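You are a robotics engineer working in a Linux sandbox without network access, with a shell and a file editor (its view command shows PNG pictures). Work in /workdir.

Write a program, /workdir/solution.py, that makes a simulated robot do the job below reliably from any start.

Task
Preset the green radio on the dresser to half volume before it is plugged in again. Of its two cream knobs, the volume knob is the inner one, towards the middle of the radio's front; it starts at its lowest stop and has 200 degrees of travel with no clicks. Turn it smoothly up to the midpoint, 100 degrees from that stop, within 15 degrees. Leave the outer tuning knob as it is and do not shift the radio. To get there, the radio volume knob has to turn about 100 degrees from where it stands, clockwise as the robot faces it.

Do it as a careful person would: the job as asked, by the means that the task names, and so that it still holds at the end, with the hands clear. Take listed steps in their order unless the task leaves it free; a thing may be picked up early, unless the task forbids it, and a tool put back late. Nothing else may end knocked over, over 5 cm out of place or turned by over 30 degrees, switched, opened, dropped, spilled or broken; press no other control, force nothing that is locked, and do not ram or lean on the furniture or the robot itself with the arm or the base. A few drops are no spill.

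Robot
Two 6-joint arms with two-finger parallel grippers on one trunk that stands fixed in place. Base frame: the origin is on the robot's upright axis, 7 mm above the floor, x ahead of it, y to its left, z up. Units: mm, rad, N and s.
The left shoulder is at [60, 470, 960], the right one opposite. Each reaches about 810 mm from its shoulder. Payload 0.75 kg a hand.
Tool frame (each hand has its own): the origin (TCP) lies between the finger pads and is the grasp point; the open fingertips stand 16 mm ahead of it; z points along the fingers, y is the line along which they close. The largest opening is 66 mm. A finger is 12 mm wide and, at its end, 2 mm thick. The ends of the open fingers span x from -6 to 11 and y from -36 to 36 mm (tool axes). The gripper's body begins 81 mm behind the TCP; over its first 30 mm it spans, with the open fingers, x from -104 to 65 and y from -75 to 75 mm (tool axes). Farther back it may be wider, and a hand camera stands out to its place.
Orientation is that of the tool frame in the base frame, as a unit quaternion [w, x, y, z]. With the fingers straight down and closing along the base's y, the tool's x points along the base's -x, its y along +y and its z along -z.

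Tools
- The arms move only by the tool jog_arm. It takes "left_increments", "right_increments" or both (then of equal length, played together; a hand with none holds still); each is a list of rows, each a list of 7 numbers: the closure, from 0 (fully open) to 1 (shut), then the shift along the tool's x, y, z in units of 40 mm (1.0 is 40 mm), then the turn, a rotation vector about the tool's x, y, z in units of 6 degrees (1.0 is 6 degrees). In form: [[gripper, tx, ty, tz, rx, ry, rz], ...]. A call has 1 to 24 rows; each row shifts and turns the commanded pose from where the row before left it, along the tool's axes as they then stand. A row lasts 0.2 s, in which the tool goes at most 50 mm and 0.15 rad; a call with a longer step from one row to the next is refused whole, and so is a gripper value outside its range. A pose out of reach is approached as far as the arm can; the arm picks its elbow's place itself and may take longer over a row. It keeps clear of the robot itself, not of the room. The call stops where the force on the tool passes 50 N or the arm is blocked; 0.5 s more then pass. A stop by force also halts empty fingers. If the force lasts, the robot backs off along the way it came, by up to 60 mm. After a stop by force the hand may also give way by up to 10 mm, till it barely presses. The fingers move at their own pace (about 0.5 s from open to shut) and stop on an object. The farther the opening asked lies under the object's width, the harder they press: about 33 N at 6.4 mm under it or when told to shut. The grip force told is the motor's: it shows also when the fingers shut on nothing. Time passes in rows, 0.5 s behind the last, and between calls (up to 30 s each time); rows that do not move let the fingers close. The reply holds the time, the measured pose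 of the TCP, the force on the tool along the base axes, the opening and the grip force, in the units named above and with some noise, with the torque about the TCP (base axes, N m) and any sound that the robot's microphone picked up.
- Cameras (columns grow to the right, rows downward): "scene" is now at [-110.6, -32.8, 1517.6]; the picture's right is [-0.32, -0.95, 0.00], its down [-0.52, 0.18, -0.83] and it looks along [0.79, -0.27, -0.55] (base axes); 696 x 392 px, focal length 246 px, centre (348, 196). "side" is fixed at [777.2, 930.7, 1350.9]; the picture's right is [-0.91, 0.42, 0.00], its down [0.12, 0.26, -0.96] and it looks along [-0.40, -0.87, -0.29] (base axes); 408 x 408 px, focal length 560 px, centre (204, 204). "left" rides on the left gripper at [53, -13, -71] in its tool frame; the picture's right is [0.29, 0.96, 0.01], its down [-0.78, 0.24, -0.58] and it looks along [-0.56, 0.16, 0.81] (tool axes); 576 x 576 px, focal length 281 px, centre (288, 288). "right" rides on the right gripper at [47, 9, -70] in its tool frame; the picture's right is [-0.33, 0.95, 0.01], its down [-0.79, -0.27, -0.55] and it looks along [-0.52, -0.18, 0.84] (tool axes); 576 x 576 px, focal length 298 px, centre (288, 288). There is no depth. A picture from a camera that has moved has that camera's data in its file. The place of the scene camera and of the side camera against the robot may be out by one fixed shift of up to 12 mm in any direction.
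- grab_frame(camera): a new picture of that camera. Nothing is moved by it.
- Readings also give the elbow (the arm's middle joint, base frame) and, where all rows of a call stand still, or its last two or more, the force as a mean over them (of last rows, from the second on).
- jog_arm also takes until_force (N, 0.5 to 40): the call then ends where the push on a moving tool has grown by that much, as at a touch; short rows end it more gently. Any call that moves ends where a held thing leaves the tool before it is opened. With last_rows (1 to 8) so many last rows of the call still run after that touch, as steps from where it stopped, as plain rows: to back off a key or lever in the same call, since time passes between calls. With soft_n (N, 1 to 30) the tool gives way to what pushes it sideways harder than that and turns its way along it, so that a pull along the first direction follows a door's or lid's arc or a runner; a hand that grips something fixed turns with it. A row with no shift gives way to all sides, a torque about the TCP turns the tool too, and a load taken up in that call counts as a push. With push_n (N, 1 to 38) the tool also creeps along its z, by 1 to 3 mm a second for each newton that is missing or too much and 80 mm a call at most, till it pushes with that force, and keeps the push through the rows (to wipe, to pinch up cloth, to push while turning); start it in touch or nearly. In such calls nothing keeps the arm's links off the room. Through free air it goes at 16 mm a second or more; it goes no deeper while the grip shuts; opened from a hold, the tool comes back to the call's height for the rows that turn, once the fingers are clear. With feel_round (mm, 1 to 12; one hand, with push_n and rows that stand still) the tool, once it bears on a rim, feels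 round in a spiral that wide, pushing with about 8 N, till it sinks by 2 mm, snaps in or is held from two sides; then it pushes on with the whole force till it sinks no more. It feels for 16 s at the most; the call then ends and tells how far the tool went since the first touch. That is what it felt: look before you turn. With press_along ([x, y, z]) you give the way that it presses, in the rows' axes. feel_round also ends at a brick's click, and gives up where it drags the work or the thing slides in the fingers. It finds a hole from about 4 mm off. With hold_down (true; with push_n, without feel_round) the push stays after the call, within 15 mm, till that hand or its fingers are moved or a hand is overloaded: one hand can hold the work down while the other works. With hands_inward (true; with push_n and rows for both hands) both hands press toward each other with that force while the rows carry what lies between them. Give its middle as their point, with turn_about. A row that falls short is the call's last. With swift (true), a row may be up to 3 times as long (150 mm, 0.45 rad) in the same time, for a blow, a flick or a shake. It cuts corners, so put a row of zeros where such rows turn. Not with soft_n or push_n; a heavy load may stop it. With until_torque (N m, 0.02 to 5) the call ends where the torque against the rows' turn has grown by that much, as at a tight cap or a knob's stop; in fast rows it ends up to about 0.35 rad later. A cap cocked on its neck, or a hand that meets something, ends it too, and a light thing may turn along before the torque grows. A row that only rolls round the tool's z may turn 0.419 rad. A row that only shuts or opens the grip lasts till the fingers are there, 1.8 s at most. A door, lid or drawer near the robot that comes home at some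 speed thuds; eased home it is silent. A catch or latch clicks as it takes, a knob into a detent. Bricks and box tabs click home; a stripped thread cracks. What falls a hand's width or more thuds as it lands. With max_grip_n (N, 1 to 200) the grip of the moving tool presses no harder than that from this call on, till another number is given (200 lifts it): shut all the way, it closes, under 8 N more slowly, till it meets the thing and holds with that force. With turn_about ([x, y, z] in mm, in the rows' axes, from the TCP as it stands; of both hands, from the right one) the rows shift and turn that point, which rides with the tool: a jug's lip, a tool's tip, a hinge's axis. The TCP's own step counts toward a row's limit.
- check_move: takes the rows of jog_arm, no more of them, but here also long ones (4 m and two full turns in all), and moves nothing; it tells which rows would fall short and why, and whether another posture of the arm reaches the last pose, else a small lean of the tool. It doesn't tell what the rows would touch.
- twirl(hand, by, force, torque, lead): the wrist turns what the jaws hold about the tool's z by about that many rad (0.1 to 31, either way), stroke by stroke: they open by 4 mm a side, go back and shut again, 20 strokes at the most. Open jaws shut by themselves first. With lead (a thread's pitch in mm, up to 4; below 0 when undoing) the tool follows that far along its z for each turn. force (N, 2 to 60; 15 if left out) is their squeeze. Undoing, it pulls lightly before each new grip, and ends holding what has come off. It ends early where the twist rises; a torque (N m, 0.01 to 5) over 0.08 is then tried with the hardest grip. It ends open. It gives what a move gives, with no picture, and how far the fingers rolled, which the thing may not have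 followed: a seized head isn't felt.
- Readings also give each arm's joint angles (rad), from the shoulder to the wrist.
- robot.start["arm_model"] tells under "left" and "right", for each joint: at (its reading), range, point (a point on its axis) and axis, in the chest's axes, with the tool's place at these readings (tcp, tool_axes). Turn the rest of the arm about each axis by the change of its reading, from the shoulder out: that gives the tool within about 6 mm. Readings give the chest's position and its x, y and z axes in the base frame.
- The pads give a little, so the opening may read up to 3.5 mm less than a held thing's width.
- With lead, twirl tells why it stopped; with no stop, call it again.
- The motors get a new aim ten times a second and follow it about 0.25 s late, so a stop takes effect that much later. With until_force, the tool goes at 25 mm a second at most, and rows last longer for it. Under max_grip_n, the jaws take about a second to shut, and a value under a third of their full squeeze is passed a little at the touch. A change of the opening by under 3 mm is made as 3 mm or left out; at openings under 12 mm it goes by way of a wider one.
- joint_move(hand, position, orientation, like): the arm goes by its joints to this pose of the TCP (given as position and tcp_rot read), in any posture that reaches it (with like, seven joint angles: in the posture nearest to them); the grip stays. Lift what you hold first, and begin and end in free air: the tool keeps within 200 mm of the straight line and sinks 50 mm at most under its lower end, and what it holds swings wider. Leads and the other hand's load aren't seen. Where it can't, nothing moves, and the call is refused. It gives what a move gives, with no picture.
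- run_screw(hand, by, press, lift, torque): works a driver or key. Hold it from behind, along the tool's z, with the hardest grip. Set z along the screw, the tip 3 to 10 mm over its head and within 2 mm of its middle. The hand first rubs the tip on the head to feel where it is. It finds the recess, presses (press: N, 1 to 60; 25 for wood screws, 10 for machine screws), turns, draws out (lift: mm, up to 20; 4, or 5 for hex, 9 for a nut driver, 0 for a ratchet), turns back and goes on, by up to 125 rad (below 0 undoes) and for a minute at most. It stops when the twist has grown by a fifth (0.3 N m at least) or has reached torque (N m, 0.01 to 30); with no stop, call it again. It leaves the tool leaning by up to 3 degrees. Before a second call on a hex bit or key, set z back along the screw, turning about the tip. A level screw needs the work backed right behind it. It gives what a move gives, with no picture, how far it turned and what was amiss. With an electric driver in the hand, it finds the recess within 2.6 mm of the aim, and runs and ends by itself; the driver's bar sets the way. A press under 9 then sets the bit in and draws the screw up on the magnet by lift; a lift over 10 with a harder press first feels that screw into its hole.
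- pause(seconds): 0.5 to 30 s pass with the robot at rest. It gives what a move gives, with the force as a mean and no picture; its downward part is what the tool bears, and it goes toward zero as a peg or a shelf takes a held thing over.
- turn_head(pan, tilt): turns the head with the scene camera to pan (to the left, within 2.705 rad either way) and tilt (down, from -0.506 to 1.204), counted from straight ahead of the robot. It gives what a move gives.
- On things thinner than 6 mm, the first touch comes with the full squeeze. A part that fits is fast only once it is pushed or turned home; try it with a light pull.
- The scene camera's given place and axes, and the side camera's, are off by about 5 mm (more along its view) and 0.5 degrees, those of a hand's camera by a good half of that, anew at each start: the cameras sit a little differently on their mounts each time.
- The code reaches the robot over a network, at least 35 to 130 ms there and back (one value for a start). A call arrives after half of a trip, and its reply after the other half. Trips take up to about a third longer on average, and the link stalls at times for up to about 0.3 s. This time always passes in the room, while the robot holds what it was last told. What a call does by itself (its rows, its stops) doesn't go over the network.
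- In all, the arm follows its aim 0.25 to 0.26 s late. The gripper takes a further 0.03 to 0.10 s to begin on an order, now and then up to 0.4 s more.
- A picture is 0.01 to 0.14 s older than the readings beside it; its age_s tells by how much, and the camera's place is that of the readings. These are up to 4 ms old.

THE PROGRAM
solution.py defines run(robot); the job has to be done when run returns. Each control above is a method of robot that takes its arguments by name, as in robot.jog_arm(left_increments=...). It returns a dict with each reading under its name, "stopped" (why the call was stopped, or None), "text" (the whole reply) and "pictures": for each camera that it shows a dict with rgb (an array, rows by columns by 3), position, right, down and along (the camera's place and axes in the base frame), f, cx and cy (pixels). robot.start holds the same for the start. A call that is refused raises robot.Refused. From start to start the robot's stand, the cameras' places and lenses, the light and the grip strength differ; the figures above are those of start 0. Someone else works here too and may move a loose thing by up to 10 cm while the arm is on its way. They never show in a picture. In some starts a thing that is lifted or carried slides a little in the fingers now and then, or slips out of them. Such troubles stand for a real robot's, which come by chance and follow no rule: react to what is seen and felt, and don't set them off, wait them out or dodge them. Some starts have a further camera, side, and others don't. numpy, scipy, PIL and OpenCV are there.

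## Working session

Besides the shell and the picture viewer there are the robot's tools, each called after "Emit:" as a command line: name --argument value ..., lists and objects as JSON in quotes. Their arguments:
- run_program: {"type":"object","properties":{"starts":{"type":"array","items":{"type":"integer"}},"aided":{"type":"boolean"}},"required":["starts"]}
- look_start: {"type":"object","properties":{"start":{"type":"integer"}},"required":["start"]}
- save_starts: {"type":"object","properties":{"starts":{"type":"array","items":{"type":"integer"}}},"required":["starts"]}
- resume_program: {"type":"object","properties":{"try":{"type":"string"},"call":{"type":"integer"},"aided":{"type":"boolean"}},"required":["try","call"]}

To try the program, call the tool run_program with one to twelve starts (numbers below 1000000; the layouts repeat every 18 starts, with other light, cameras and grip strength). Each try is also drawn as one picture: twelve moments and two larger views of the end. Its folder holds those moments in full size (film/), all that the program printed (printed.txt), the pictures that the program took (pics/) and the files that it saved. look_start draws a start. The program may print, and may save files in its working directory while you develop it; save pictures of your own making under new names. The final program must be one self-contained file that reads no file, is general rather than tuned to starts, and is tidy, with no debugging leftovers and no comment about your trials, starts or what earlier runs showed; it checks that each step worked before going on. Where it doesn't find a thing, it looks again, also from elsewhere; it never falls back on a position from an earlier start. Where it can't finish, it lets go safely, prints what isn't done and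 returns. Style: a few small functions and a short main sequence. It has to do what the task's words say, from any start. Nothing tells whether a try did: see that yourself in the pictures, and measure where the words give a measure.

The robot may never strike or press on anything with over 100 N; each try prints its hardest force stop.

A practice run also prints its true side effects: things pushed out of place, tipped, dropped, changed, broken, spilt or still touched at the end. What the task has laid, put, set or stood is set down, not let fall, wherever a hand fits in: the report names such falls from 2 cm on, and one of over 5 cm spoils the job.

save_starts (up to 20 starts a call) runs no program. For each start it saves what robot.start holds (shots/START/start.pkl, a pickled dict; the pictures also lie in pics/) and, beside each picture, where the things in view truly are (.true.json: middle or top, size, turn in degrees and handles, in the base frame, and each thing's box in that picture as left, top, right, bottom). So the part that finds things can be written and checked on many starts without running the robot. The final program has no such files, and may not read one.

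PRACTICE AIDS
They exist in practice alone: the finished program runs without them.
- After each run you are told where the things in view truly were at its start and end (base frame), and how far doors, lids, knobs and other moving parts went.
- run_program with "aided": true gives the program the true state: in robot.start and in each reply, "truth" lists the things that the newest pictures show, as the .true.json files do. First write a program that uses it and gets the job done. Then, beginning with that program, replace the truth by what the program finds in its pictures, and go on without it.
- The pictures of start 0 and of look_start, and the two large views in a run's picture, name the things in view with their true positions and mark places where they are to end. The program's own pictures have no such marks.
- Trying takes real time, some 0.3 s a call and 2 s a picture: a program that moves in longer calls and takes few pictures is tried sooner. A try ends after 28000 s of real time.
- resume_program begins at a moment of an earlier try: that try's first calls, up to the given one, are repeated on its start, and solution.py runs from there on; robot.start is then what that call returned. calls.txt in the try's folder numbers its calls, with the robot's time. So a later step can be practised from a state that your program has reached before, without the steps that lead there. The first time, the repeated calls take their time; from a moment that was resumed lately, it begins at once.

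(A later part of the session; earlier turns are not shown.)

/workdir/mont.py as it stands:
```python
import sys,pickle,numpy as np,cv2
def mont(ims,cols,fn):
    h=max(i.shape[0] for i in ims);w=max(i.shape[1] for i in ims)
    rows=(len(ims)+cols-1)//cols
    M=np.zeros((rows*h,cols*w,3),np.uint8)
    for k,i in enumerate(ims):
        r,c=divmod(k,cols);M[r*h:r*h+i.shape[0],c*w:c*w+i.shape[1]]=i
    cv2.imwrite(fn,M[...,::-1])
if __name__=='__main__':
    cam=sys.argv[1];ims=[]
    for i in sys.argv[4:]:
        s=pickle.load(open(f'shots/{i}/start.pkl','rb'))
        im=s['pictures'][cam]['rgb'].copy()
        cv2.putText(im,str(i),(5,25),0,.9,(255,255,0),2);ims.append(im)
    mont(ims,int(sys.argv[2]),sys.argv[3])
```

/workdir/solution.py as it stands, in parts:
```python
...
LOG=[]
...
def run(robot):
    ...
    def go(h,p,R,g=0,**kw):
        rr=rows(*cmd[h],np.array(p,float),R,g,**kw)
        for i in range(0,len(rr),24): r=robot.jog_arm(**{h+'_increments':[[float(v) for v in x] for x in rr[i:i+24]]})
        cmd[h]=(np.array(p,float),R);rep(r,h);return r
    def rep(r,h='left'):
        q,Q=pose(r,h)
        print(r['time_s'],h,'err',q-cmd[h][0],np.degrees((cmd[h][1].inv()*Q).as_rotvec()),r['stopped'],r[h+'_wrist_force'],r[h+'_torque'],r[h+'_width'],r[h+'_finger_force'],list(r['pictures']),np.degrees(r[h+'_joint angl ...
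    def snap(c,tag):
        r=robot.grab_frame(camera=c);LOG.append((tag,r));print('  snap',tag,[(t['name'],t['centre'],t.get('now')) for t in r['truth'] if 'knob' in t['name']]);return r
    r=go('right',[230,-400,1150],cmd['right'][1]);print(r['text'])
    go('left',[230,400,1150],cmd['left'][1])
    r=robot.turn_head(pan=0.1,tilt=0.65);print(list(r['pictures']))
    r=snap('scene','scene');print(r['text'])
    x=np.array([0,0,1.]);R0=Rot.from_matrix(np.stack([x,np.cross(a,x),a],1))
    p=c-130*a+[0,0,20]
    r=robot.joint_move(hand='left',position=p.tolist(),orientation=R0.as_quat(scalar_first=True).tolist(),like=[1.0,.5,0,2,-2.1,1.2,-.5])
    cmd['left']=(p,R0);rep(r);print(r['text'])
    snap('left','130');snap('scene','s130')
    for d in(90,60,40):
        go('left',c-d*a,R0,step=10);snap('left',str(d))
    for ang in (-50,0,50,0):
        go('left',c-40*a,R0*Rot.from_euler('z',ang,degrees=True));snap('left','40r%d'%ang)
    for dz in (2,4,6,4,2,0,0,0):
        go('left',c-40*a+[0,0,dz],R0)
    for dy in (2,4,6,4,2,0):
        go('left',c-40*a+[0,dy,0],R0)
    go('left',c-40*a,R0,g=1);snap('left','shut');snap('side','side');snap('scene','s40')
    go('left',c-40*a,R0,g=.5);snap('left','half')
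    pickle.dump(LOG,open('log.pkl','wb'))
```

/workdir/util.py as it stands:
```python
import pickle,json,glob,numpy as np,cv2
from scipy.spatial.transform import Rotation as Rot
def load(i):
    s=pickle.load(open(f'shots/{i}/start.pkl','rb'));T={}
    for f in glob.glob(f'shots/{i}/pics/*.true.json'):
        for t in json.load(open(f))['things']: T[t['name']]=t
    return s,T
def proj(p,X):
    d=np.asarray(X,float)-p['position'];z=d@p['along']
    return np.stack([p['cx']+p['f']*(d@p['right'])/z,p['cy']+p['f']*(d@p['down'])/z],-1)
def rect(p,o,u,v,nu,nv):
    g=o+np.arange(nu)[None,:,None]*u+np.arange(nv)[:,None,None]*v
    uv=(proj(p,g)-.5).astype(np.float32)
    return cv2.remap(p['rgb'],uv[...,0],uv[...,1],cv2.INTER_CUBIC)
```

View /workdir/runs/003_start0/film.png

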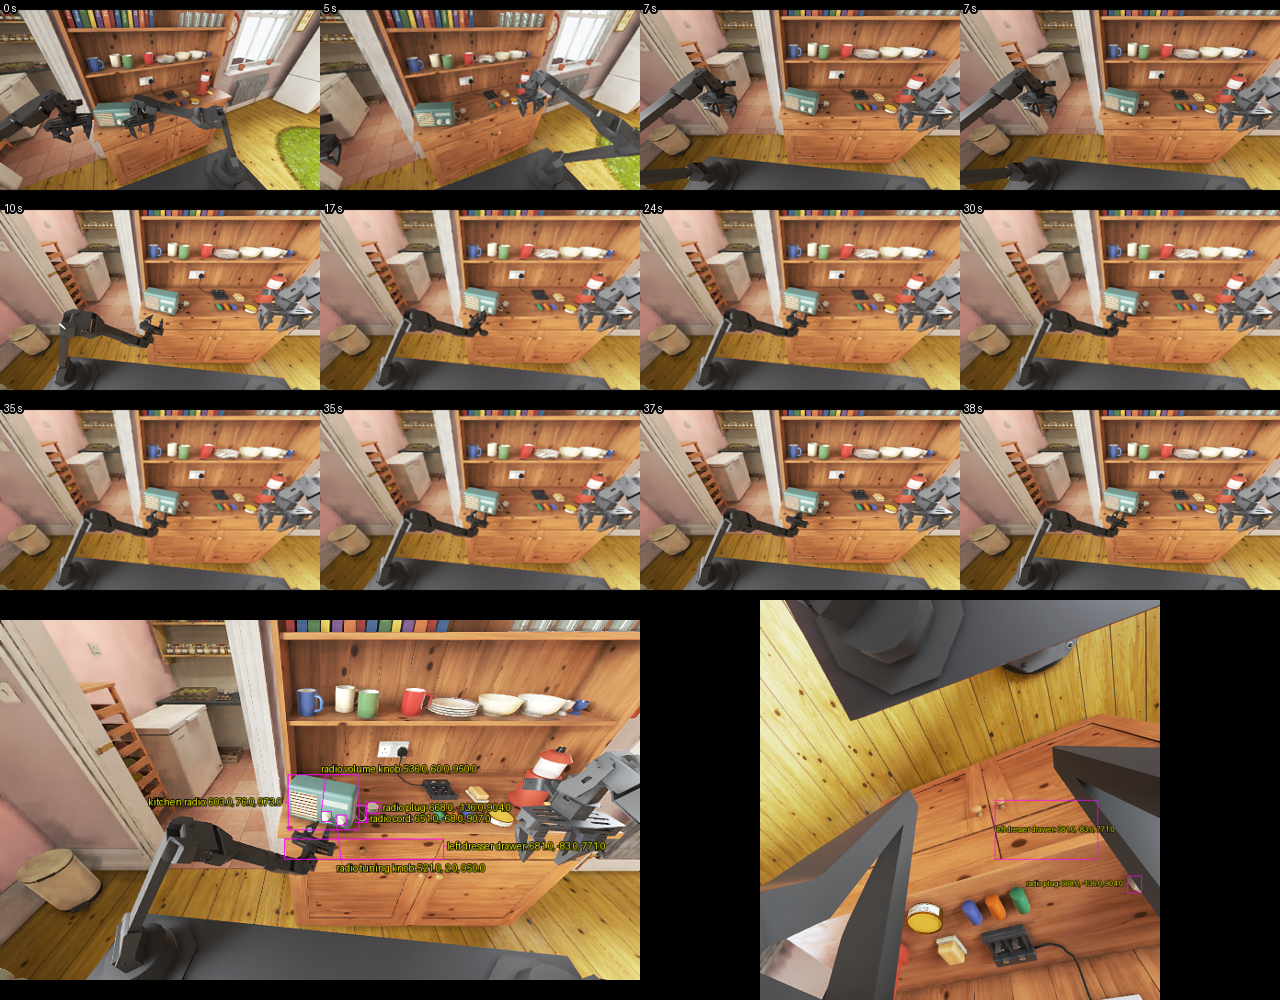

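```bash
cd /workdir; cat > t4.py <<'E'
from util import *
from mont import mont
L=pickle.load(open('runs/003_start0/log.pkl','rb'));ims=[]
for tag,r in L:
    if tag in('130','90','40','40r-50','shut','half'):
        p=r['pictures']['left'];im=p['rgb'].copy()
        for t in r['truth']:
            if 'knob' in t['name']: cv2.circle(im,tuple(proj(p,t['centre']).astype(int).tolist()),3,(255,0,255),-1)
        cv2.putText(im,tag,(5,25),0,.9,(255,255,0),2);ims.append(im)
print(r.keys())
mont(ims,3,'view/a.png')
E
python3 t4.py
```

```text
dict_keys(['stopped', 'text', 'taken', 'truth', 'pictures'])
```

View /workdir/view/a.png

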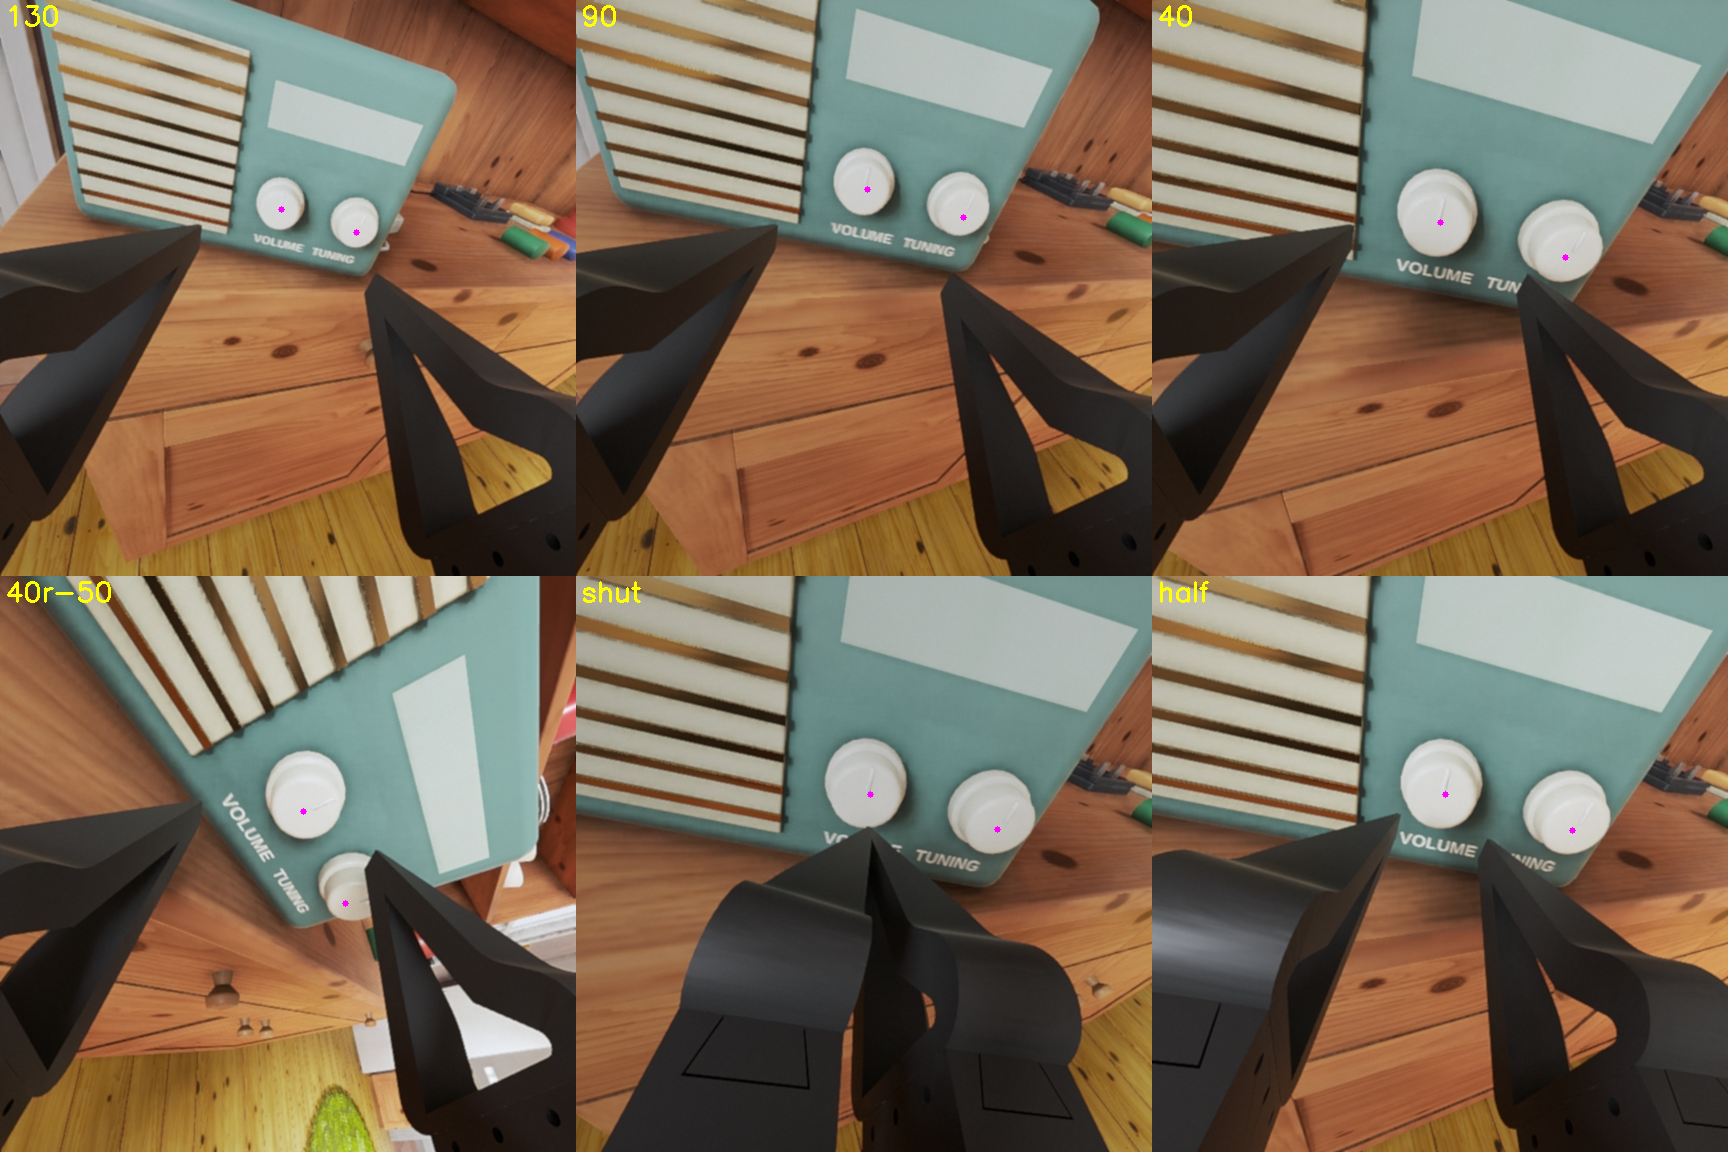

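```bash
cd /workdir; cat > t5.py <<'E'
from util import *
from mont import mont
L=dict(pickle.load(open('runs/003_start0/log.pkl','rb')));ims=[]
def st(c): 
    c=cv2.resize(c,None,fx=4,fy=4,interpolation=cv2.INTER_CUBIC).astype(float)
    hi=np.percentile(c,99.5)
    return np.clip((c-(hi-90))*255/90,0,255).astype(np.uint8)
ims.append(st(L['40']['pictures']['left']['rgb'][160:270,230:340]))
ims.append(st(L['40r-50']['pictures']['left']['rgb'][165:275,250:360]))
s,T=load(0);ims.append(st(s['pictures']['right']['rgb'][380:490,460:570]))
mont(ims,3,'view/a.png')
E
python3 t5.py
python3 - <<'E'
s=open('/workdir/solution.py').read()
i=s.index("    r=go('right'")
s=s[:i]+'''    go('right',[230,-400,1150],cmd['right'][1])
    go('left',[230,440,1150],cmd['left'][1])
    r=robot.turn_head(pan=0.0,tilt=0.65)
    r=snap('scene','scene');snap('left','park')
    x=np.array([0,0,1.]);R0=Rot.from_matrix(np.stack([x,np.cross(a,x),a],1))
    p=c-130*a+[0,0,35]
    r=robot.joint_move(hand='left',position=p.tolist(),orientation=R0.as_quat(scalar_first=True).tolist(),like=[1.0,.5,0,2,-2.1,1.2,-.5])
    cmd['left']=(p,R0);rep(r)
    snap('left','130')
    for ang in (-50,50):
        go('left',c-65*a+[0,0,10],R0*Rot.from_euler('z',ang,degrees=True),g=.24);snap('left','r%d'%ang)
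    pickle.dump(LOG,open('log.pkl','wb'))
'''
s=s.replace("def rep(r,h='left'):","def rep(r,h='left'):\n        cmd['last']=r")
s=s.replace("LOG.append((tag,r));print('  snap',tag,[(t['name'],t['centre'],t.get('now')) for t in r['truth'] if 'knob' in t['name']]);","r['last']=cmd['last'];r['T']=T;LOG.append((tag,r));")
s=s.replace("        print(r['time_s'],h","        if r['stopped']: print(r['time_s'],h")
open('/workdir/solution.py','w').write(s)
E
```

```text
(no output)
```

View /workdir/view/a.png

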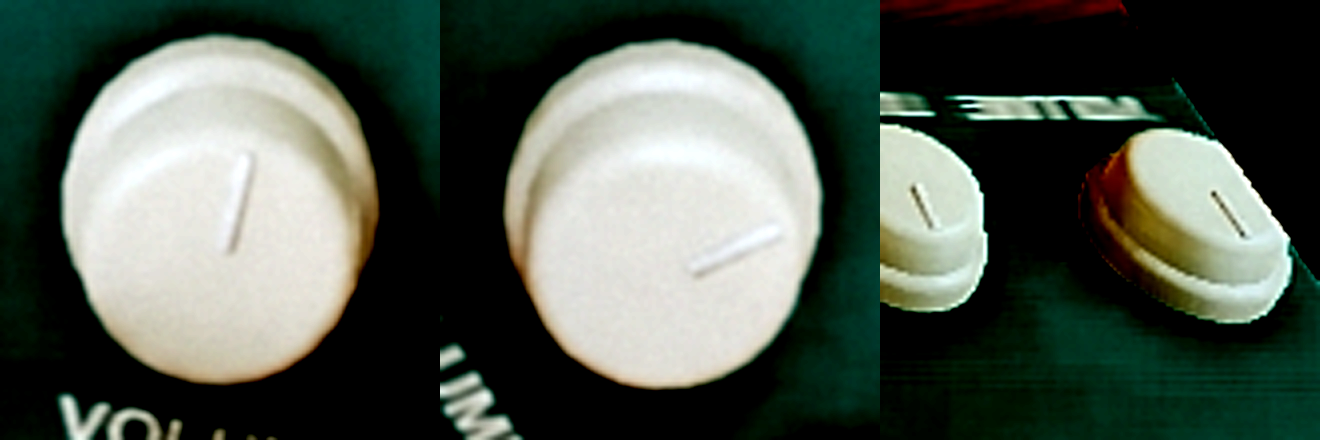

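Emit:
run_program --starts '[1,3,4,5,6,7,8,9,11,14,16,25]' --aided true

```text
start 1: the program ran to its end; ended at 17 s after 11 calls; force stops 0; side effects: none; picture: runs/004_start1/film.png
truly, at the start (base frame, mm): radio volume knob middle [554.0, -24.0, 959.0], turned to 0.0 degrees (shut 0.0, open 200.0); radio tuning knob middle [533.0, -80.0, 959.0], turned to 0.0 degrees (shut 0.0, open 280.0); kitchen radio middle [622.0, -16.0, 982.0], turned -111.0 degrees; radio cord middle [645.0, -171.0, 921.0]; radio plug middle [653.0, -236.0, 913.0], turned -167.0 degrees
truly, at the end (base frame, mm): radio volume knob middle [554.0, -24.0, 959.0], turned to 0.0 degrees (shut 0.0, open 200.0); radio tuning knob middle [533.0, -80.0, 959.0], turned to 0.0 degrees (shut 0.0, open 280.0); kitchen radio middle [622.0, -16.0, 982.0], turned -111.0 degrees; radio cord middle [645.0, -171.0, 921.0]; radio plug middle [653.0, -236.0, 913.0], turned -167.0 degrees; left dresser drawer middle [684.0, -181.0, 780.0], slid to 0.0 (shut 0.0, open 323.0)
truly, parts that move: radio volume knob turns from 0 (shut) to 200 (open) degrees: 0 at the start, 0 to 0 on the way, 0 at the end; radio tuning knob turns from 0 (shut) to 280 (open) degrees: 0 at the start, 0 to 0 on the way, 0 at the end; left dresser drawer slides from 0 (shut) to 323 (open) mm: 0 at the start, 0 to 0 on the way, 0 at the end

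start 3: the program ran to its end; ended at 16 s after 11 calls; force stops 0; side effects: none; picture: runs/004_start3/film.png
truly, at the start (base frame, mm): radio volume knob middle [604.0, -16.0, 953.0], turned to 0.0 degrees (shut 0.0, open 200.0); radio tuning knob middle [582.0, -72.0, 953.0], turned to 0.0 degrees (shut 0.0, open 280.0); kitchen radio middle [672.0, -8.0, 975.0], turned -111.0 degrees; radio cord middle [705.0, -156.0, 909.0]
truly, at the end (base frame, mm): radio volume knob middle [604.0, -16.0, 953.0], turned to 0.0 degrees (shut 0.0, open 200.0); radio tuning knob middle [582.0, -72.0, 953.0], turned to 0.0 degrees (shut 0.0, open 280.0); kitchen radio middle [672.0, -8.0, 975.0], turned -111.0 degrees; radio cord middle [705.0, -156.0, 909.0]; radio plug middle [738.0, -229.0, 906.0], turned 180.0 degrees; left dresser drawer middle [733.0, -173.0, 773.0], slid to 0.0 (shut 0.0, open 323.0)
truly, parts that move: radio volume knob turns from 0 (shut) to 200 (open) degrees: 0 at the start, 0 to 0 on the way, 0 at the end; radio tuning knob turns from 0 (shut) to 280 (open) degrees: 0 at the start, 0 to 0 on the way, 0 at the end; left dresser drawer slides from 0 (shut) to 323 (open) mm: 0 at the start, 0 to 0 on the way, 0 at the end

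start 4: the program ran to its end; ended at 16 s after 11 calls; force stops 0; side effects: none; picture: runs/004_start4/film.png
truly, at the start (base frame, mm): radio volume knob middle [538.0, 12.0, 947.0], turned to 0.0 degrees (shut 0.0, open 200.0); radio tuning knob middle [524.0, -46.0, 947.0], turned to 0.0 degrees (shut 0.0, open 280.0); kitchen radio middle [604.0, 30.0, 970.0], turned -103.0 degrees; radio cord middle [655.0, -111.0, 904.0]; radio plug middle [677.0, -178.0, 901.0], turned 173.0 degrees
truly, at the end (base frame, mm): radio volume knob middle [538.0, 12.0, 947.0], turned to 0.0 degrees (shut 0.0, open 200.0); radio tuning knob middle [524.0, -46.0, 947.0], turned to 0.0 degrees (shut 0.0, open 280.0); kitchen radio middle [604.0, 30.0, 970.0], turned -103.0 degrees; radio cord middle [655.0, -111.0, 904.0]; radio plug middle [677.0, -178.0, 901.0], turned 173.0 degrees; left dresser drawer middle [686.0, -127.0, 768.0], slid to 0.0 (shut 0.0, open 323.0)
truly, parts that move: radio volume knob turns from 0 (shut) to 200 (open) degrees: 0 at the start, 0 to 0 on the way, 0 at the end; radio tuning knob turns from 0 (shut) to 280 (open) degrees: 0 at the start, 0 to 0 on the way, 0 at the end; left dresser drawer slides from 0 (shut) to 323 (open) mm: 0 at the start, 0 to 0 on the way, 0 at the end

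start 5: the program ran to its end; ended at 17 s after 11 calls; force stops 0; side effects: none; picture: runs/004_start5/film.png
truly, at the start (base frame, mm): radio volume knob middle [626.0, -68.0, 957.0], turned to 0.0 degrees (shut 0.0, open 200.0); radio tuning knob middle [605.0, -124.0, 957.0], turned to 0.0 degrees (shut 0.0, open 280.0); kitchen radio middle [694.0, -59.0, 980.0], turned -111.0 degrees
truly, at the end (base frame, mm): radio volume knob middle [626.0, -68.0, 957.0], turned to 0.0 degrees (shut 0.0, open 200.0); radio tuning knob middle [605.0, -124.0, 957.0], turned to 0.0 degrees (shut 0.0, open 280.0); kitchen radio middle [694.0, -59.0, 980.0], turned -111.0 degrees; radio cord middle [728.0, -208.0, 914.0]; radio plug middle [762.0, -280.0, 911.0], turned 180.0 degrees; left dresser drawer middle [756.0, -225.0, 778.0], slid to 0.0 (shut 0.0, open 323.0)
truly, parts that move: radio volume knob turns from 0 (shut) to 200 (open) degrees: 0 at the start, 0 to 0 on the way, 0 at the end; radio tuning knob turns from 0 (shut) to 280 (open) degrees: 0 at the start, 0 to 0 on the way, 0 at the end; left dresser drawer slides from 0 (shut) to 323 (open) mm: 0 at the start, 0 to 0 on the way, 0 at the end

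start 6: the program ran to its end; ended at 17 s after 11 calls; force stops 0; side effects: none; picture: runs/004_start6/film.png
truly, at the start (base frame, mm): radio volume knob middle [617.0, 23.0, 956.0], turned to 0.0 degrees (shut 0.0, open 200.0); radio tuning knob middle [597.0, -34.0, 956.0], turned to 0.0 degrees (shut 0.0, open 280.0); kitchen radio middle [685.0, 32.0, 978.0], turned -110.0 degrees
truly, at the end (base frame, mm): radio volume knob middle [617.0, 23.0, 956.0], turned to 0.0 degrees (shut 0.0, open 200.0); radio tuning knob middle [597.0, -34.0, 956.0], turned to 0.0 degrees (shut 0.0, open 280.0); kitchen radio middle [685.0, 32.0, 978.0], turned -110.0 degrees; radio cord middle [720.0, -116.0, 912.0]; radio plug middle [754.0, -189.0, 909.0], turned -180.0 degrees; left dresser drawer middle [748.0, -133.0, 776.0], slid to 0.0 (shut 0.0, open 323.0)
truly, parts that move: radio volume knob turns from 0 (shut) to 200 (open) degrees: 0 at the start, 0 to 0 on the way, 0 at the end; radio tuning knob turns from 0 (shut) to 280 (open) degrees: 0 at the start, 0 to 0 on the way, 0 at the end; left dresser drawer slides from 0 (shut) to 323 (open) mm: 0 at the start, 0 to 0 on the way, 0 at the end

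start 7: the program ran to its end; ended at 14 s after 11 calls; force stops 0; side effects: none; picture: runs/004_start7/film.png
truly, at the start (base frame, mm): radio volume knob middle [468.0, 410.0, 962.0], turned to 0.0 degrees (shut 0.0, open 200.0); kitchen radio middle [508.0, 465.0, 984.0], turned -63.0 degrees; radio tuning knob middle [495.0, 356.0, 962.0], turned to 0.0 degrees (shut 0.0, open 280.0); radio cord middle [640.0, 389.0, 918.0]; radio plug middle [716.0, 365.0, 915.0], turned -133.0 degrees; cream mug middle [723.0, 584.0, 1299.0], turned -59.0 degrees; left dresser drawer middle [671.0, 398.0, 782.0], slid to 0.0 (shut 0.0, open 323.0)
truly, at the end (base frame, mm): radio volume knob middle [468.0, 410.0, 962.0], turned to 0.0 degrees (shut 0.0, open 200.0); radio tuning knob middle [495.0, 356.0, 962.0], turned to 0.0 degrees (shut 0.0, open 280.0); kitchen radio middle [508.0, 465.0, 984.0], turned -63.0 degrees; radio cord middle [640.0, 389.0, 918.0]; radio plug middle [716.0, 365.0, 915.0], turned -133.0 degrees; left dresser drawer middle [671.0, 398.0, 782.0], slid to 0.0 (shut 0.0, open 323.0)
truly, parts that move: radio volume knob turns from 0 (shut) to 200 (open) degrees: 0 at the start, 0 to 0 on the way, 0 at the end; radio tuning knob turns from 0 (shut) to 280 (open) degrees: 0 at the start, 0 to 0 on the way, 0 at the end; left dresser drawer slides from 0 (shut) to 323 (open) mm: 0 at the start, 0 to 0 on the way, 0 at the end

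start 8: the program ran to its end; ended at 16 s after 11 calls; force stops 0; side effects: none; picture: runs/004_start8/film.png
truly, at the start (base frame, mm): radio volume knob middle [579.0, -108.0, 950.0], turned to 0.0 degrees (shut 0.0, open 200.0); radio tuning knob middle [552.0, -162.0, 950.0], turned to 0.0 degrees (shut 0.0, open 280.0); kitchen radio middle [647.0, -107.0, 973.0], turned -117.0 degrees; radio cord middle [658.0, -242.0, 907.0]; radio plug middle [658.0, -305.0, 904.0], turned 160.0 degrees
truly, at the end (base frame, mm): radio volume knob middle [579.0, -108.0, 950.0], turned to 0.0 degrees (shut 0.0, open 200.0); radio tuning knob middle [552.0, -162.0, 950.0], turned to 0.0 degrees (shut 0.0, open 280.0); kitchen radio middle [647.0, -107.0, 973.0], turned -117.0 degrees; radio cord middle [658.0, -242.0, 907.0]; radio plug middle [658.0, -305.0, 904.0], turned 160.0 degrees; left dresser drawer middle [691.0, -278.0, 771.0], slid to 0.0 (shut 0.0, open 323.0)
truly, parts that move: radio volume knob turns from 0 (shut) to 200 (open) degrees: 0 at the start, 0 to 0 on the way, 0 at the end; radio tuning knob turns from 0 (shut) to 280 (open) degrees: 0 at the start, 0 to 0 on the way, 0 at the end; left dresser drawer slides from 0 (shut) to 323 (open) mm: 0 at the start, 0 to 0 on the way, 0 at the end

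start 9: the program ran to its end; ended at 17 s after 11 calls; force stops 0; side effects: none; picture: runs/004_start9/film.png
truly, at the start (base frame, mm): radio volume knob middle [607.0, 26.0, 964.0], turned to 0.0 degrees (shut 0.0, open 200.0); radio tuning knob middle [593.0, -32.0, 964.0], turned to 0.0 degrees (shut 0.0, open 280.0); kitchen radio middle [674.0, 43.0, 987.0], turned -104.0 degrees
truly, at the end (base frame, mm): radio volume knob middle [607.0, 26.0, 964.0], turned to 0.0 degrees (shut 0.0, open 200.0); radio tuning knob middle [593.0, -32.0, 964.0], turned to 0.0 degrees (shut 0.0, open 280.0); kitchen radio middle [674.0, 43.0, 987.0], turned -104.0 degrees; radio cord middle [724.0, -100.0, 924.0]; radio plug middle [779.0, -159.0, 918.0], turned -148.0 degrees; left dresser drawer middle [755.0, -115.0, 785.0], slid to 0.0 (shut 0.0, open 323.0)
truly, parts that move: radio volume knob turns from 0 (shut) to 200 (open) degrees: 0 at the start, 0 to 0 on the way, 0 at the end; radio tuning knob turns from 0 (shut) to 280 (open) degrees: 0 at the start, 0 to 0 on the way, 0 at the end; left dresser drawer slides from 0 (shut) to 323 (open) mm: 0 at the start, 0 to 0 on the way, 0 at the end

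start 11: the program ran to its end; ended at 17 s after 11 calls; force stops 0; side effects: none; picture: runs/004_start11/film.png
truly, at the start (base frame, mm): radio volume knob middle [572.0, -39.0, 960.0], turned to 0.0 degrees (shut 0.0, open 200.0); radio tuning knob middle [551.0, -96.0, 960.0], turned to 0.0 degrees (shut 0.0, open 280.0); kitchen radio middle [640.0, -30.0, 982.0], turned -110.0 degrees; radio cord middle [674.0, -178.0, 917.0]
truly, at the end (base frame, mm): radio volume knob middle [572.0, -39.0, 960.0], turned to 0.0 degrees (shut 0.0, open 200.0); radio tuning knob middle [551.0, -96.0, 960.0], turned to 0.0 degrees (shut 0.0, open 280.0); kitchen radio middle [640.0, -30.0, 982.0], turned -110.0 degrees; radio cord middle [674.0, -178.0, 917.0]; radio plug middle [708.0, -250.0, 913.0], turned -179.0 degrees; left dresser drawer middle [702.0, -196.0, 781.0], slid to 0.0 (shut 0.0, open 323.0)
truly, parts that move: radio volume knob turns from 0 (shut) to 200 (open) degrees: 0 at the start, 0 to 0 on the way, 0 at the end; radio tuning knob turns from 0 (shut) to 280 (open) degrees: 0 at the start, 0 to 0 on the way, 0 at the end; left dresser drawer slides from 0 (shut) to 323 (open) mm: 0 at the start, 0 to 0 on the way, 0 at the end

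start 14: the program ran to its end; ended at 16 s after 11 calls; force stops 0; side effects: none; picture: runs/004_start14/film.png
truly, at the start (base frame, mm): radio volume knob middle [572.0, -39.0, 966.0], turned to 0.0 degrees (shut 0.0, open 200.0); radio tuning knob middle [551.0, -95.0, 966.0], turned to 0.0 degrees (shut 0.0, open 280.0); kitchen radio middle [640.0, -30.0, 989.0], turned -110.0 degrees; radio plug middle [657.0, -235.0, 920.0], turned 146.0 degrees; radio cord middle [672.0, -176.0, 923.0]
truly, at the end (base frame, mm): radio volume knob middle [572.0, -39.0, 966.0], turned to 0.0 degrees (shut 0.0, open 200.0); radio tuning knob middle [551.0, -95.0, 966.0], turned to 0.0 degrees (shut 0.0, open 280.0); kitchen radio middle [640.0, -30.0, 989.0], turned -110.0 degrees; radio cord middle [672.0, -176.0, 923.0]; radio plug middle [657.0, -235.0, 920.0], turned 146.0 degrees; left dresser drawer middle [701.0, -196.0, 787.0], slid to 0.0 (shut 0.0, open 323.0)
truly, parts that move: radio volume knob turns from 0 (shut) to 200 (open) degrees: 0 at the start, 0 to 0 on the way, 0 at the end; radio tuning knob turns from 0 (shut) to 280 (open) degrees: 0 at the start, 0 to 0 on the way, 0 at the end; left dresser drawer slides from 0 (shut) to 323 (open) mm: 0 at the start, 0 to 0 on the way, 0 at the end

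start 16: the program ran to its end; ended at 16 s after 11 calls; force stops 0; side effects: none; picture: runs/004_start16/film.png
truly, at the start (base frame, mm): radio volume knob middle [574.0, 9.0, 960.0], turned to 0.0 degrees (shut 0.0, open 200.0); radio tuning knob middle [556.0, -48.0, 960.0], turned to 0.0 degrees (shut 0.0, open 280.0); kitchen radio middle [641.0, 22.0, 983.0], turned -107.0 degrees; radio cord middle [684.0, -124.0, 917.0]
truly, at the end (base frame, mm): radio volume knob middle [574.0, 9.0, 960.0], turned to 0.0 degrees (shut 0.0, open 200.0); radio tuning knob middle [556.0, -48.0, 960.0], turned to 0.0 degrees (shut 0.0, open 280.0); kitchen radio middle [641.0, 22.0, 983.0], turned -107.0 degrees; radio cord middle [684.0, -124.0, 917.0]; radio plug middle [722.0, -194.0, 914.0], turned -176.0 degrees; left dresser drawer middle [713.0, -139.0, 781.0], slid to 0.0 (shut 0.0, open 323.0)
truly, parts that move: radio volume knob turns from 0 (shut) to 200 (open) degrees: 0 at the start, 0 to 0 on the way, 0 at the end; radio tuning knob turns from 0 (shut) to 280 (open) degrees: 0 at the start, 0 to 0 on the way, 0 at the end; left dresser drawer slides from 0 (shut) to 323 (open) mm: 0 at the start, 0 to 0 on the way, 0 at the end

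start 25: the program ran to its end; ended at 14 s after 11 calls; force stops 0; side effects: none; picture: runs/004_start25/film.png
truly, at the start (base frame, mm): radio volume knob middle [468.0, 410.0, 962.0], turned to 0.0 degrees (shut 0.0, open 200.0); radio tuning knob middle [495.0, 356.0, 962.0], turned to 0.0 degrees (shut 0.0, open 280.0); kitchen radio middle [508.0, 465.0, 984.0], turned -63.0 degrees
truly, at the end (base frame, mm): radio volume knob middle [468.0, 410.0, 962.0], turned to 0.0 degrees (shut 0.0, open 200.0); radio tuning knob middle [495.0, 356.0, 962.0], turned to 0.0 degrees (shut 0.0, open 280.0); kitchen radio middle [508.0, 465.0, 984.0], turned -63.0 degrees; radio cord middle [640.0, 389.0, 918.0]; radio plug middle [716.0, 365.0, 915.0], turned -133.0 degrees; left dresser drawer middle [671.0, 398.0, 782.0], slid to 0.0 (shut 0.0, open 323.0)
truly, parts that move: radio volume knob turns from 0 (shut) to 200 (open) degrees: 0 at the start, 0 to 0 on the way, 0 at the end; radio tuning knob turns from 0 (shut) to 280 (open) degrees: 0 at the start, 0 to 0 on the way, 0 at the end; left dresser drawer slides from 0 (shut) to 323 (open) mm: 0 at the start, 0 to 0 on the way, 0 at the end
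```

```bash
cd /workdir; cat > t6.py <<'E'
from util import *
from mont import mont
ims=[]
for d in sorted(glob.glob('runs/004_*')):
    L=dict(pickle.load(open(d+'/log.pkl','rb')))
    p=L['scene']['pictures']['scene'];u,v=proj(p,L['scene']['T']['kitchen radio']['centre']).astype(int)
    im=cv2.resize(p['rgb'][v-75:v+75,max(u-75,0):u+75],(300,300),interpolation=cv2.INTER_CUBIC)
    cv2.putText(im,d[9:],(5,25),0,.7,(255,255,0),2);ims.append(im)
    p=L['130']['pictures']['left'];im=p['rgb'].copy()
    for n,t in L['130']['T'].items():
        if 'knob' in n: cv2.circle(im,tuple(proj(p,t['centre']).astype(int).tolist()),5,(255,0,255),-1)
    ims.append(cv2.resize(im,(300,300),interpolation=cv2.INTER_AREA))
mont(ims,6,'view/a.png')
E
python3 t6.py
```

```text
(no output)
```

View /workdir/view/a.png

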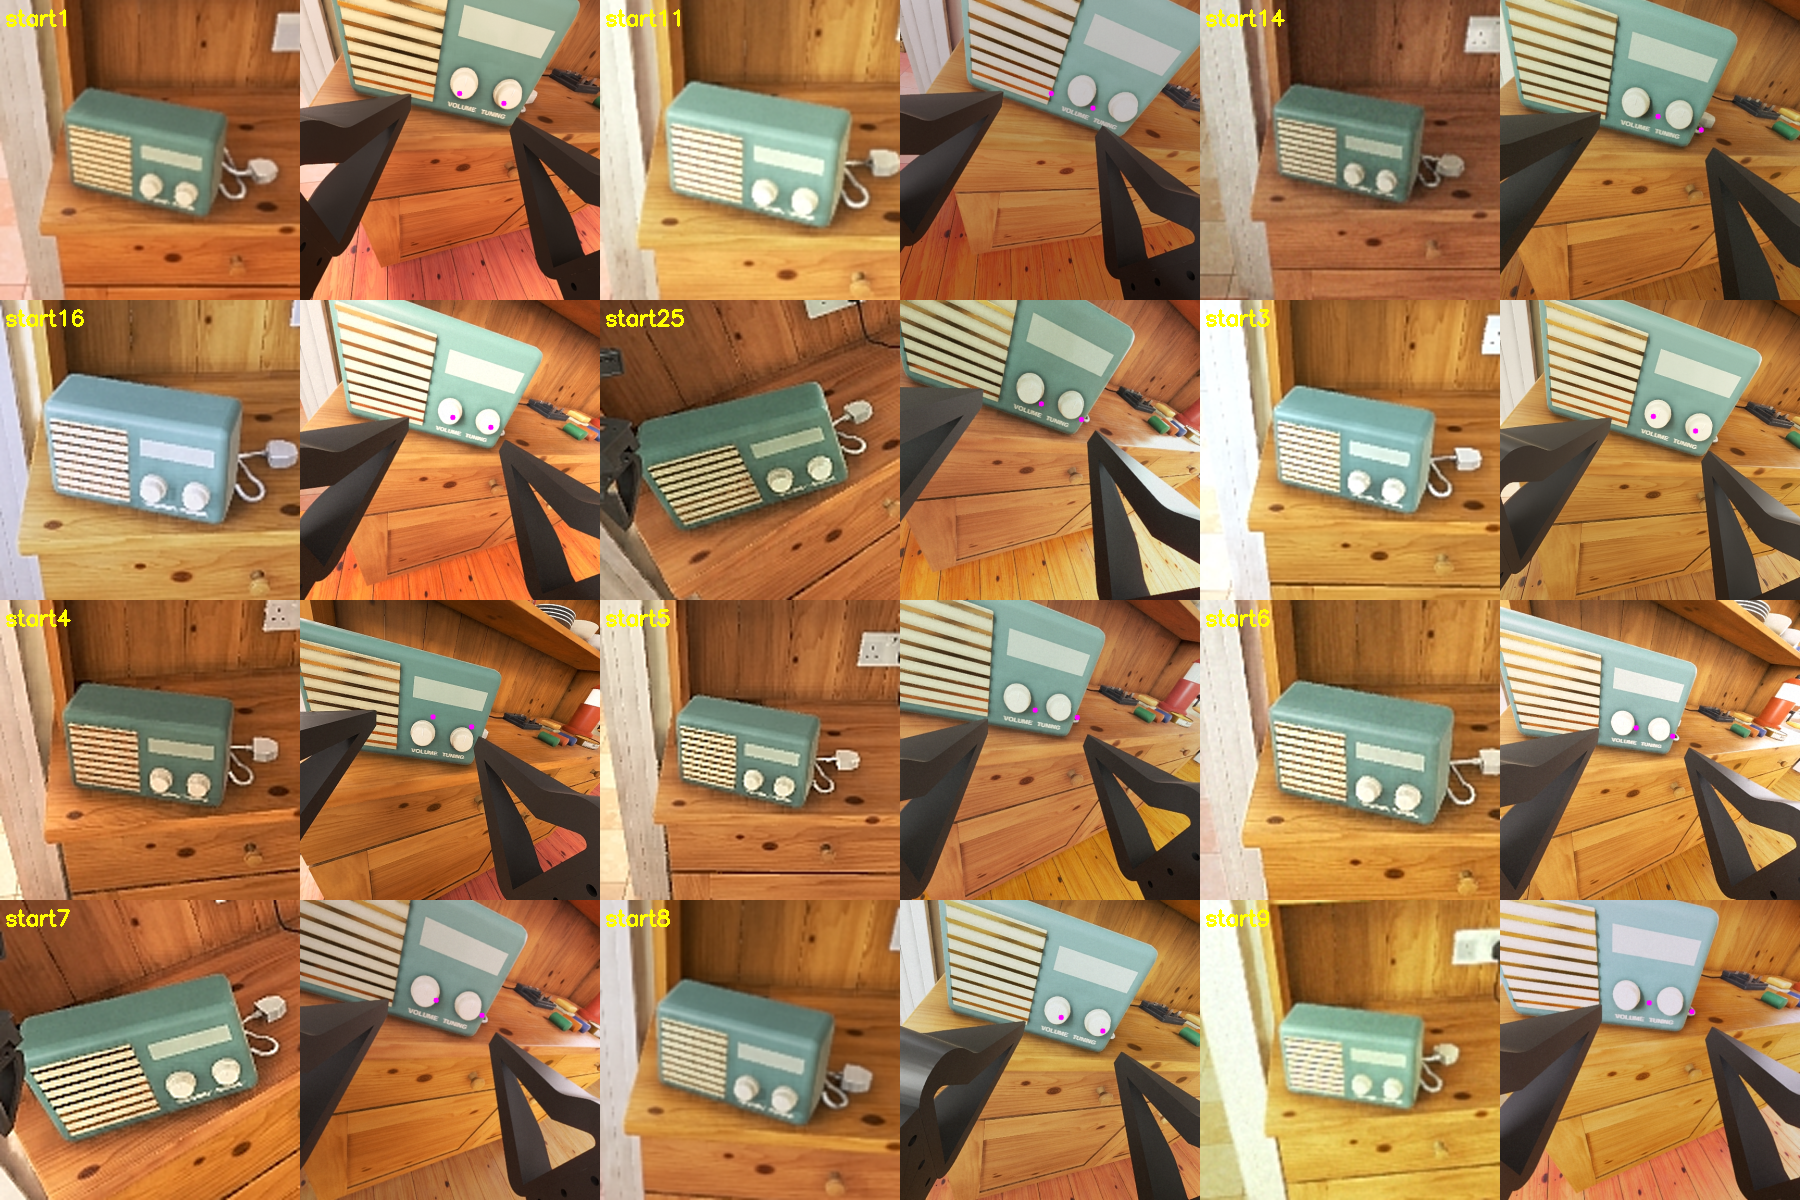

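```bash
cd /workdir; cat > vis.py <<'E'
import itertools
from collections import namedtuple

import cv2
import numpy as np
from scipy.ndimage import map_coordinates
from scipy.optimize import least_squares
from scipy.spatial.transform import Rotation

KNOB_SPACING = 60.0
KNOB_PROFILE = [(18.0, 0.0), (18.0, 6.0), (15.0, 20.0), (13.5, 22.0)]
DIAL = np.array([[45, -20, 0], [75, -20, 0], [75, 80, 0], [45, 80, 0]], float)


def frame(shift=(0, 0, 0), turn=(0, 0, 0)):
    pose = np.eye(4)
    pose[:3, :3] = Rotation.from_rotvec(turn, degrees=True).as_matrix()
    pose[:3, 3] = shift
    return pose


def place(pose, points):
    return np.asarray(points, float) @ pose[:3, :3].T + pose[:3, 3]


def offset(a, b):
    step = np.linalg.inv(a) @ b
    return step[:3, 3], Rotation.from_matrix(step[:3, :3]).as_rotvec(degrees=True)


def upright(origin, heading):
    z = unit(np.array([heading[0], heading[1], 0.0]))
    pose = frame(origin)
    pose[:3, :3] = np.column_stack([(0, 0, 1), np.cross(z, (0, 0, 1)), z])
    return pose


def unit(v):
    return v / np.linalg.norm(v, axis=-1, keepdims=True)


def circle(count):
    angles = np.arange(count) * 2 * np.pi / count
    return np.column_stack([np.cos(angles), np.sin(angles)])


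class View:
    def __init__(self, picture, correction=(0, 0, 0)):
        axes = np.column_stack([picture[k] for k in ("right", "down", "along")])
        self.axes = Rotation.from_matrix(axes).as_matrix()
        self.position = picture["position"] + self.axes @ correction
        self.focal = picture["f"]
        self.centre = np.array([picture["cx"], picture["cy"]]) - 0.5
        self.rgb = cv2.GaussianBlur(np.asarray(picture["rgb"], np.float32), (0, 0), 0.7)

    def project(self, points):
        seen = (points - self.position) @ self.axes
        return self.centre + self.focal * seen[..., :2] / np.maximum(seen[..., 2:], 1.0)

    def ray(self, pixel):
        return self.axes @ np.append((pixel - self.centre) / self.focal, 1.0)

    def colours(self, pixels):
        where = [pixels[..., 1], pixels[..., 0]]
        return np.stack([map_coordinates(self.rgb[..., c], where, order=1) for c in range(3)], -1)


def is_green(rgb):
    return rgb[..., 1] > 1.03 * rgb[..., 0] + 5


def knob_points():
    return np.vstack([np.column_stack([r * circle(72), np.full(72, -h)]) for r, h in KNOB_PROFILE])


def parts():
    knob = knob_points()
    return knob, knob + (0, KNOB_SPACING, 0), DIAL


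Patch = namedtuple("Patch", "centre size stretch")


def patch_of(contour):
    m = cv2.moments(contour)
    area = max(m["m00"], 1e-6)
    narrow, wide = np.linalg.eigvalsh([[m["mu20"], m["mu11"]], [m["mu11"], m["mu02"]]])
    return Patch(np.array([m["m10"], m["m01"]]) / area, np.sqrt(area), np.sqrt(wide / max(narrow, 1e-6)))


def cream_patches(view):
    """Convex pale patches that lie on green."""
    groups = []
    for level in range(60, 252, 6):
        mask = (view.rgb[..., 0] > level).astype(np.uint8)
        for contour in cv2.findContours(mask, cv2.RETR_LIST, cv2.CHAIN_APPROX_NONE)[0]:
            area = -cv2.contourArea(contour, oriented=True)
            if area < 25 or area < 0.85 * cv2.contourArea(cv2.convexHull(contour)):
                continue
            patch, rim = patch_of(contour), contour[:, 0]
            if is_green(view.colours(rim + (2 + 0.08 * patch.size) * unit(rim - patch.centre))).mean() < 0.55:
                continue
            for group in groups:
                if np.linalg.norm(group[-1].centre - patch.centre) < 0.3 * group[-1].size:
                    group.append(patch)
                    break
            else:
                groups.append([patch])
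    return [group[len(group) // 2] for group in groups if len(group) > 1]


def pose_from_patches(view, patches):
    volume, tuning, _ = patches
    ray = view.ray(volume.centre)
    depth = view.focal * KNOB_SPACING / np.linalg.norm(tuning.centre - volume.centre)
    guess = upright(view.position + depth * ray, ray)
    model = parts()

    def misfit(x):
        pose = guess @ frame(x[:3], x[3:])
        errors = [x[4:] * volume.size / 200]
        for part, seen in zip(model, patches):
            drawn = patch_of(cv2.convexHull(view.project(place(pose, part)).astype(np.float32)))
            errors += [drawn.centre - seen.centre, [0.3 * (drawn.size - seen.size)]]
        return np.concatenate(errors)

    fit = least_squares(misfit, np.ones(6), diff_step=1e-2, max_nfev=30)
    return guess @ frame(fit.x[:3], fit.x[3:]), np.abs(fit.fun).max() / volume.size


def outline(view, pose):
    """Points on the outlines of knobs and dial, with their outward directions in the picture."""
    points, normals = [], []
    for knob in parts()[:2]:
        points.append(knob[np.argmax(view.project(place(pose, knob)) @ circle(36).T, axis=0)])
        normals.append(circle(36))
    for a, b in zip(DIAL, np.roll(DIAL, -1, axis=0)):
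        side = np.linspace(a, b, int(np.linalg.norm(b - a) / 4))[1:-1]
        along = unit(np.subtract(*view.project(place(pose, [b, a]))))
        points.append(side)
        normals.append(np.tile([along[1], -along[0]], (len(side), 1)))
    return np.vstack(points), np.vstack(normals)


def find_edges(view, pixels, normals, reach):
    """The sharpest step from cream to green near each pixel, and whether there is one."""
    steps = np.arange(-reach, reach + 0.01, 0.25)
    line = pixels[:, None] + steps[:, None] * normals[:, None]
    inner, before, after, outer = (view.colours(line + k * normals[:, None]) for k in (-2.5, -1, 1, 2.5))
    drop = (before - after)[..., 0]
    best = np.argmax(drop * is_green(outer), axis=1)
    rows = np.arange(len(pixels))
    peak = drop[rows, best]
    weight = np.maximum(drop - 0.6 * peak[:, None], 0) * (np.abs(steps - steps[best, None]) < 2.5) + 1e-9
    found = (peak > 8) & is_green(outer[rows, best]) & (np.abs(steps[best]) < reach - 0.6)
    return pixels + (weight @ steps / weight.sum(1))[:, None] * normals, found


def refine(view, pose, reaches, slack=3.0, full=False):
    x = np.zeros(7)
    for reach in reaches:
        now = pose @ frame(x[:3], x[3:6])
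        points, normals = outline(view, now)
        edges, found = find_edges(view, view.project(place(now, points)), normals, reach)

        def gaps(x):
            drawn = view.project(place(pose @ frame(x[:3], x[3:6]), points))
            return ((edges - drawn) * normals).sum(1) - x[6]

        x = least_squares(lambda x: np.r_[gaps(x)[found], x[:3] / 100, x[3:6] / slack, x[6]], x,
                          loss="soft_l1", f_scale=reach / 10).x
    good = found & (np.abs(gaps(x)) < 1.0)
    if full: return pose @ frame(x[:3], x[3:6]), good, edges, normals, x, gaps(x)
    return pose @ frame(x[:3], x[3:6]), good


def find_radio(view):
    patches = cream_patches(view)
    knobs = [p for p in patches if p.stretch < 1.7]
    best, most = None, 0.6
    for dial in (p for p in patches if p.stretch >= 1.7):
        near = [k for k in knobs if np.linalg.norm(k.centre - dial.centre) < 2.5 * dial.size and 0.3 < k.size / dial.size < 1.3]
        for volume, tuning in itertools.permutations(near, 2):
            if np.linalg.det([dial.centre - volume.centre, tuning.centre - volume.centre]) <= 0:
                continue
            pose, error = pose_from_patches(view, (volume, tuning, dial))
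            if error > 0.25: continue
            pose, good = refine(view, pose, (max(3, volume.size / 5), 3, 3))
            if good.mean() > most:
                best, most = pose, good.mean()
    return best
E
cat > t7.py <<'E'
from util import *
import vis,time
from vis import *
np.set_printoptions(precision=1,suppress=True)
for d in sorted(glob.glob('runs/004_*')):
    L=dict(pickle.load(open(d+'/log.pkl','rb')))
    for tag,c in(('scene','scene'),('130','left')):
        v=View(L[tag]['pictures'][c]);t=time.time();P=cream_patches(v);pose=find_radio(v);k=L[tag]['T']['radio volume knob']
        if pose is None: print(d,tag,None,[(p.centre.round(),round(p.size),round(p.stretch,1)) for p in P]);continue
        _,good,e,n,x,g=refine(v,pose,(3,),full=True)
        print(d[9:],tag,len(P),*offset(upright(k['pivot'],k['axis']),pose),good.mean().round(2),g[good].std().round(2),x[6].round(2),round(time.time()-t,2))
E
python3 t7.py
```

```text
start1 scene 3 [ 1.2 -9.5 -2.9] [0.4 2.1 0.5] 0.86 0.14 -0.25 0.17
start1 130 4 [ 7.2  3.9 11. ] [-1.1 -4.7  0.4] 0.72 0.4 0.43 0.18
start11 scene 3 [  8.   13.3 -13.7] [0.6 1.8 0.5] 0.91 0.22 -0.23 0.17
start11 130 4 [14.1 37.6  0.5] [-5.  -3.2 -0.6] 0.74 0.43 0.35 0.15
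start14 scene 3 [ 13.5 -12.4   6.7] [3.2 0.8 2. ] 0.89 0.17 -0.23 0.15
start14 130 4 [  3.9 -33.5   4.4] [ 3.5 -8.5 -1.2] 0.73 0.38 0.48 0.18
start16 scene 3 [ 11.7  -9.  -11.2] [1.6 1.1 1.3] 0.91 0.21 -0.35 0.17
start16 130 4 [ 3.7 -5.   8.7] [-2.3  3.4  0.3] 0.67 0.42 0.15 0.17
start25 scene 4 [ 11.8   2.2 -24.8] [0.6 2.4 0. ] 0.91 0.17 -0.32 0.19
start25 130 4 [  8.5 -21.2   6.6] [ 2.3 -7.3  0.5] 0.68 0.4 0.51 0.21
start3 scene 3 [12.   5.8 -7.5] [0.5 1.3 0.5] 0.94 0.21 -0.21 0.2
start3 130 4 [0.6 5.5 8. ] [-0.7  2.1 -2. ] 0.64 0.34 -0.34 0.18
start4 scene 3 [17.  -1.7 -1.2] [ 0.   2.6 -0. ] 0.84 0.14 -0.36 0.19
start4 130 5 [-25.2  -9.1 -12.9] [ 1.6 -4.3 -3.9] 0.8 0.35 -1.01 0.29
start5 scene 3 [  6.5  -5.8 -11.7] [-0.7  2.6 -0.1] 0.89 0.16 -0.24 0.21
start5 130 3 [  3.9 -24.3  14.9] [ 0.4 -6.2  2.1] 0.73 0.43 0.52 0.18
start6 scene 3 [ 7.9 18.3 -7.5] [-0.5  2.3 -0.2] 0.91 0.22 -0.3 0.2
start6 130 4 [  0.1 -22.3   2.6] [ 4.1  0.3 -2.5] 0.77 0.31 -0.83 0.21
start7 scene 3 [  8.7  -1.  -21.4] [1.  1.9 0.8] 0.91 0.2 -0.38 0.22
start7 130 4 [ -1.8 -16.1  15.6] [2.4 1.5 0.9] 0.63 0.34 -0.33 0.17
start8 scene 3 [  4.6 -12.4  -8.8] [1.  1.3 0.3] 0.9 0.18 -0.29 0.16
start8 130 4 [ 1.1 -6.7 14.6] [-2.3  2.1 -2. ] 0.66 0.39 0.12 0.18
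start9 scene 3 [  1.1   7.3 -15.1] [ 0.6  0.6 -0.1] 0.95 0.28 -0.19 0.16
start9 130 4 [  0.2 -32.1   2.1] [ 4.3 -0.  -3.1] 0.62 0.34 -0.46 0.15
```

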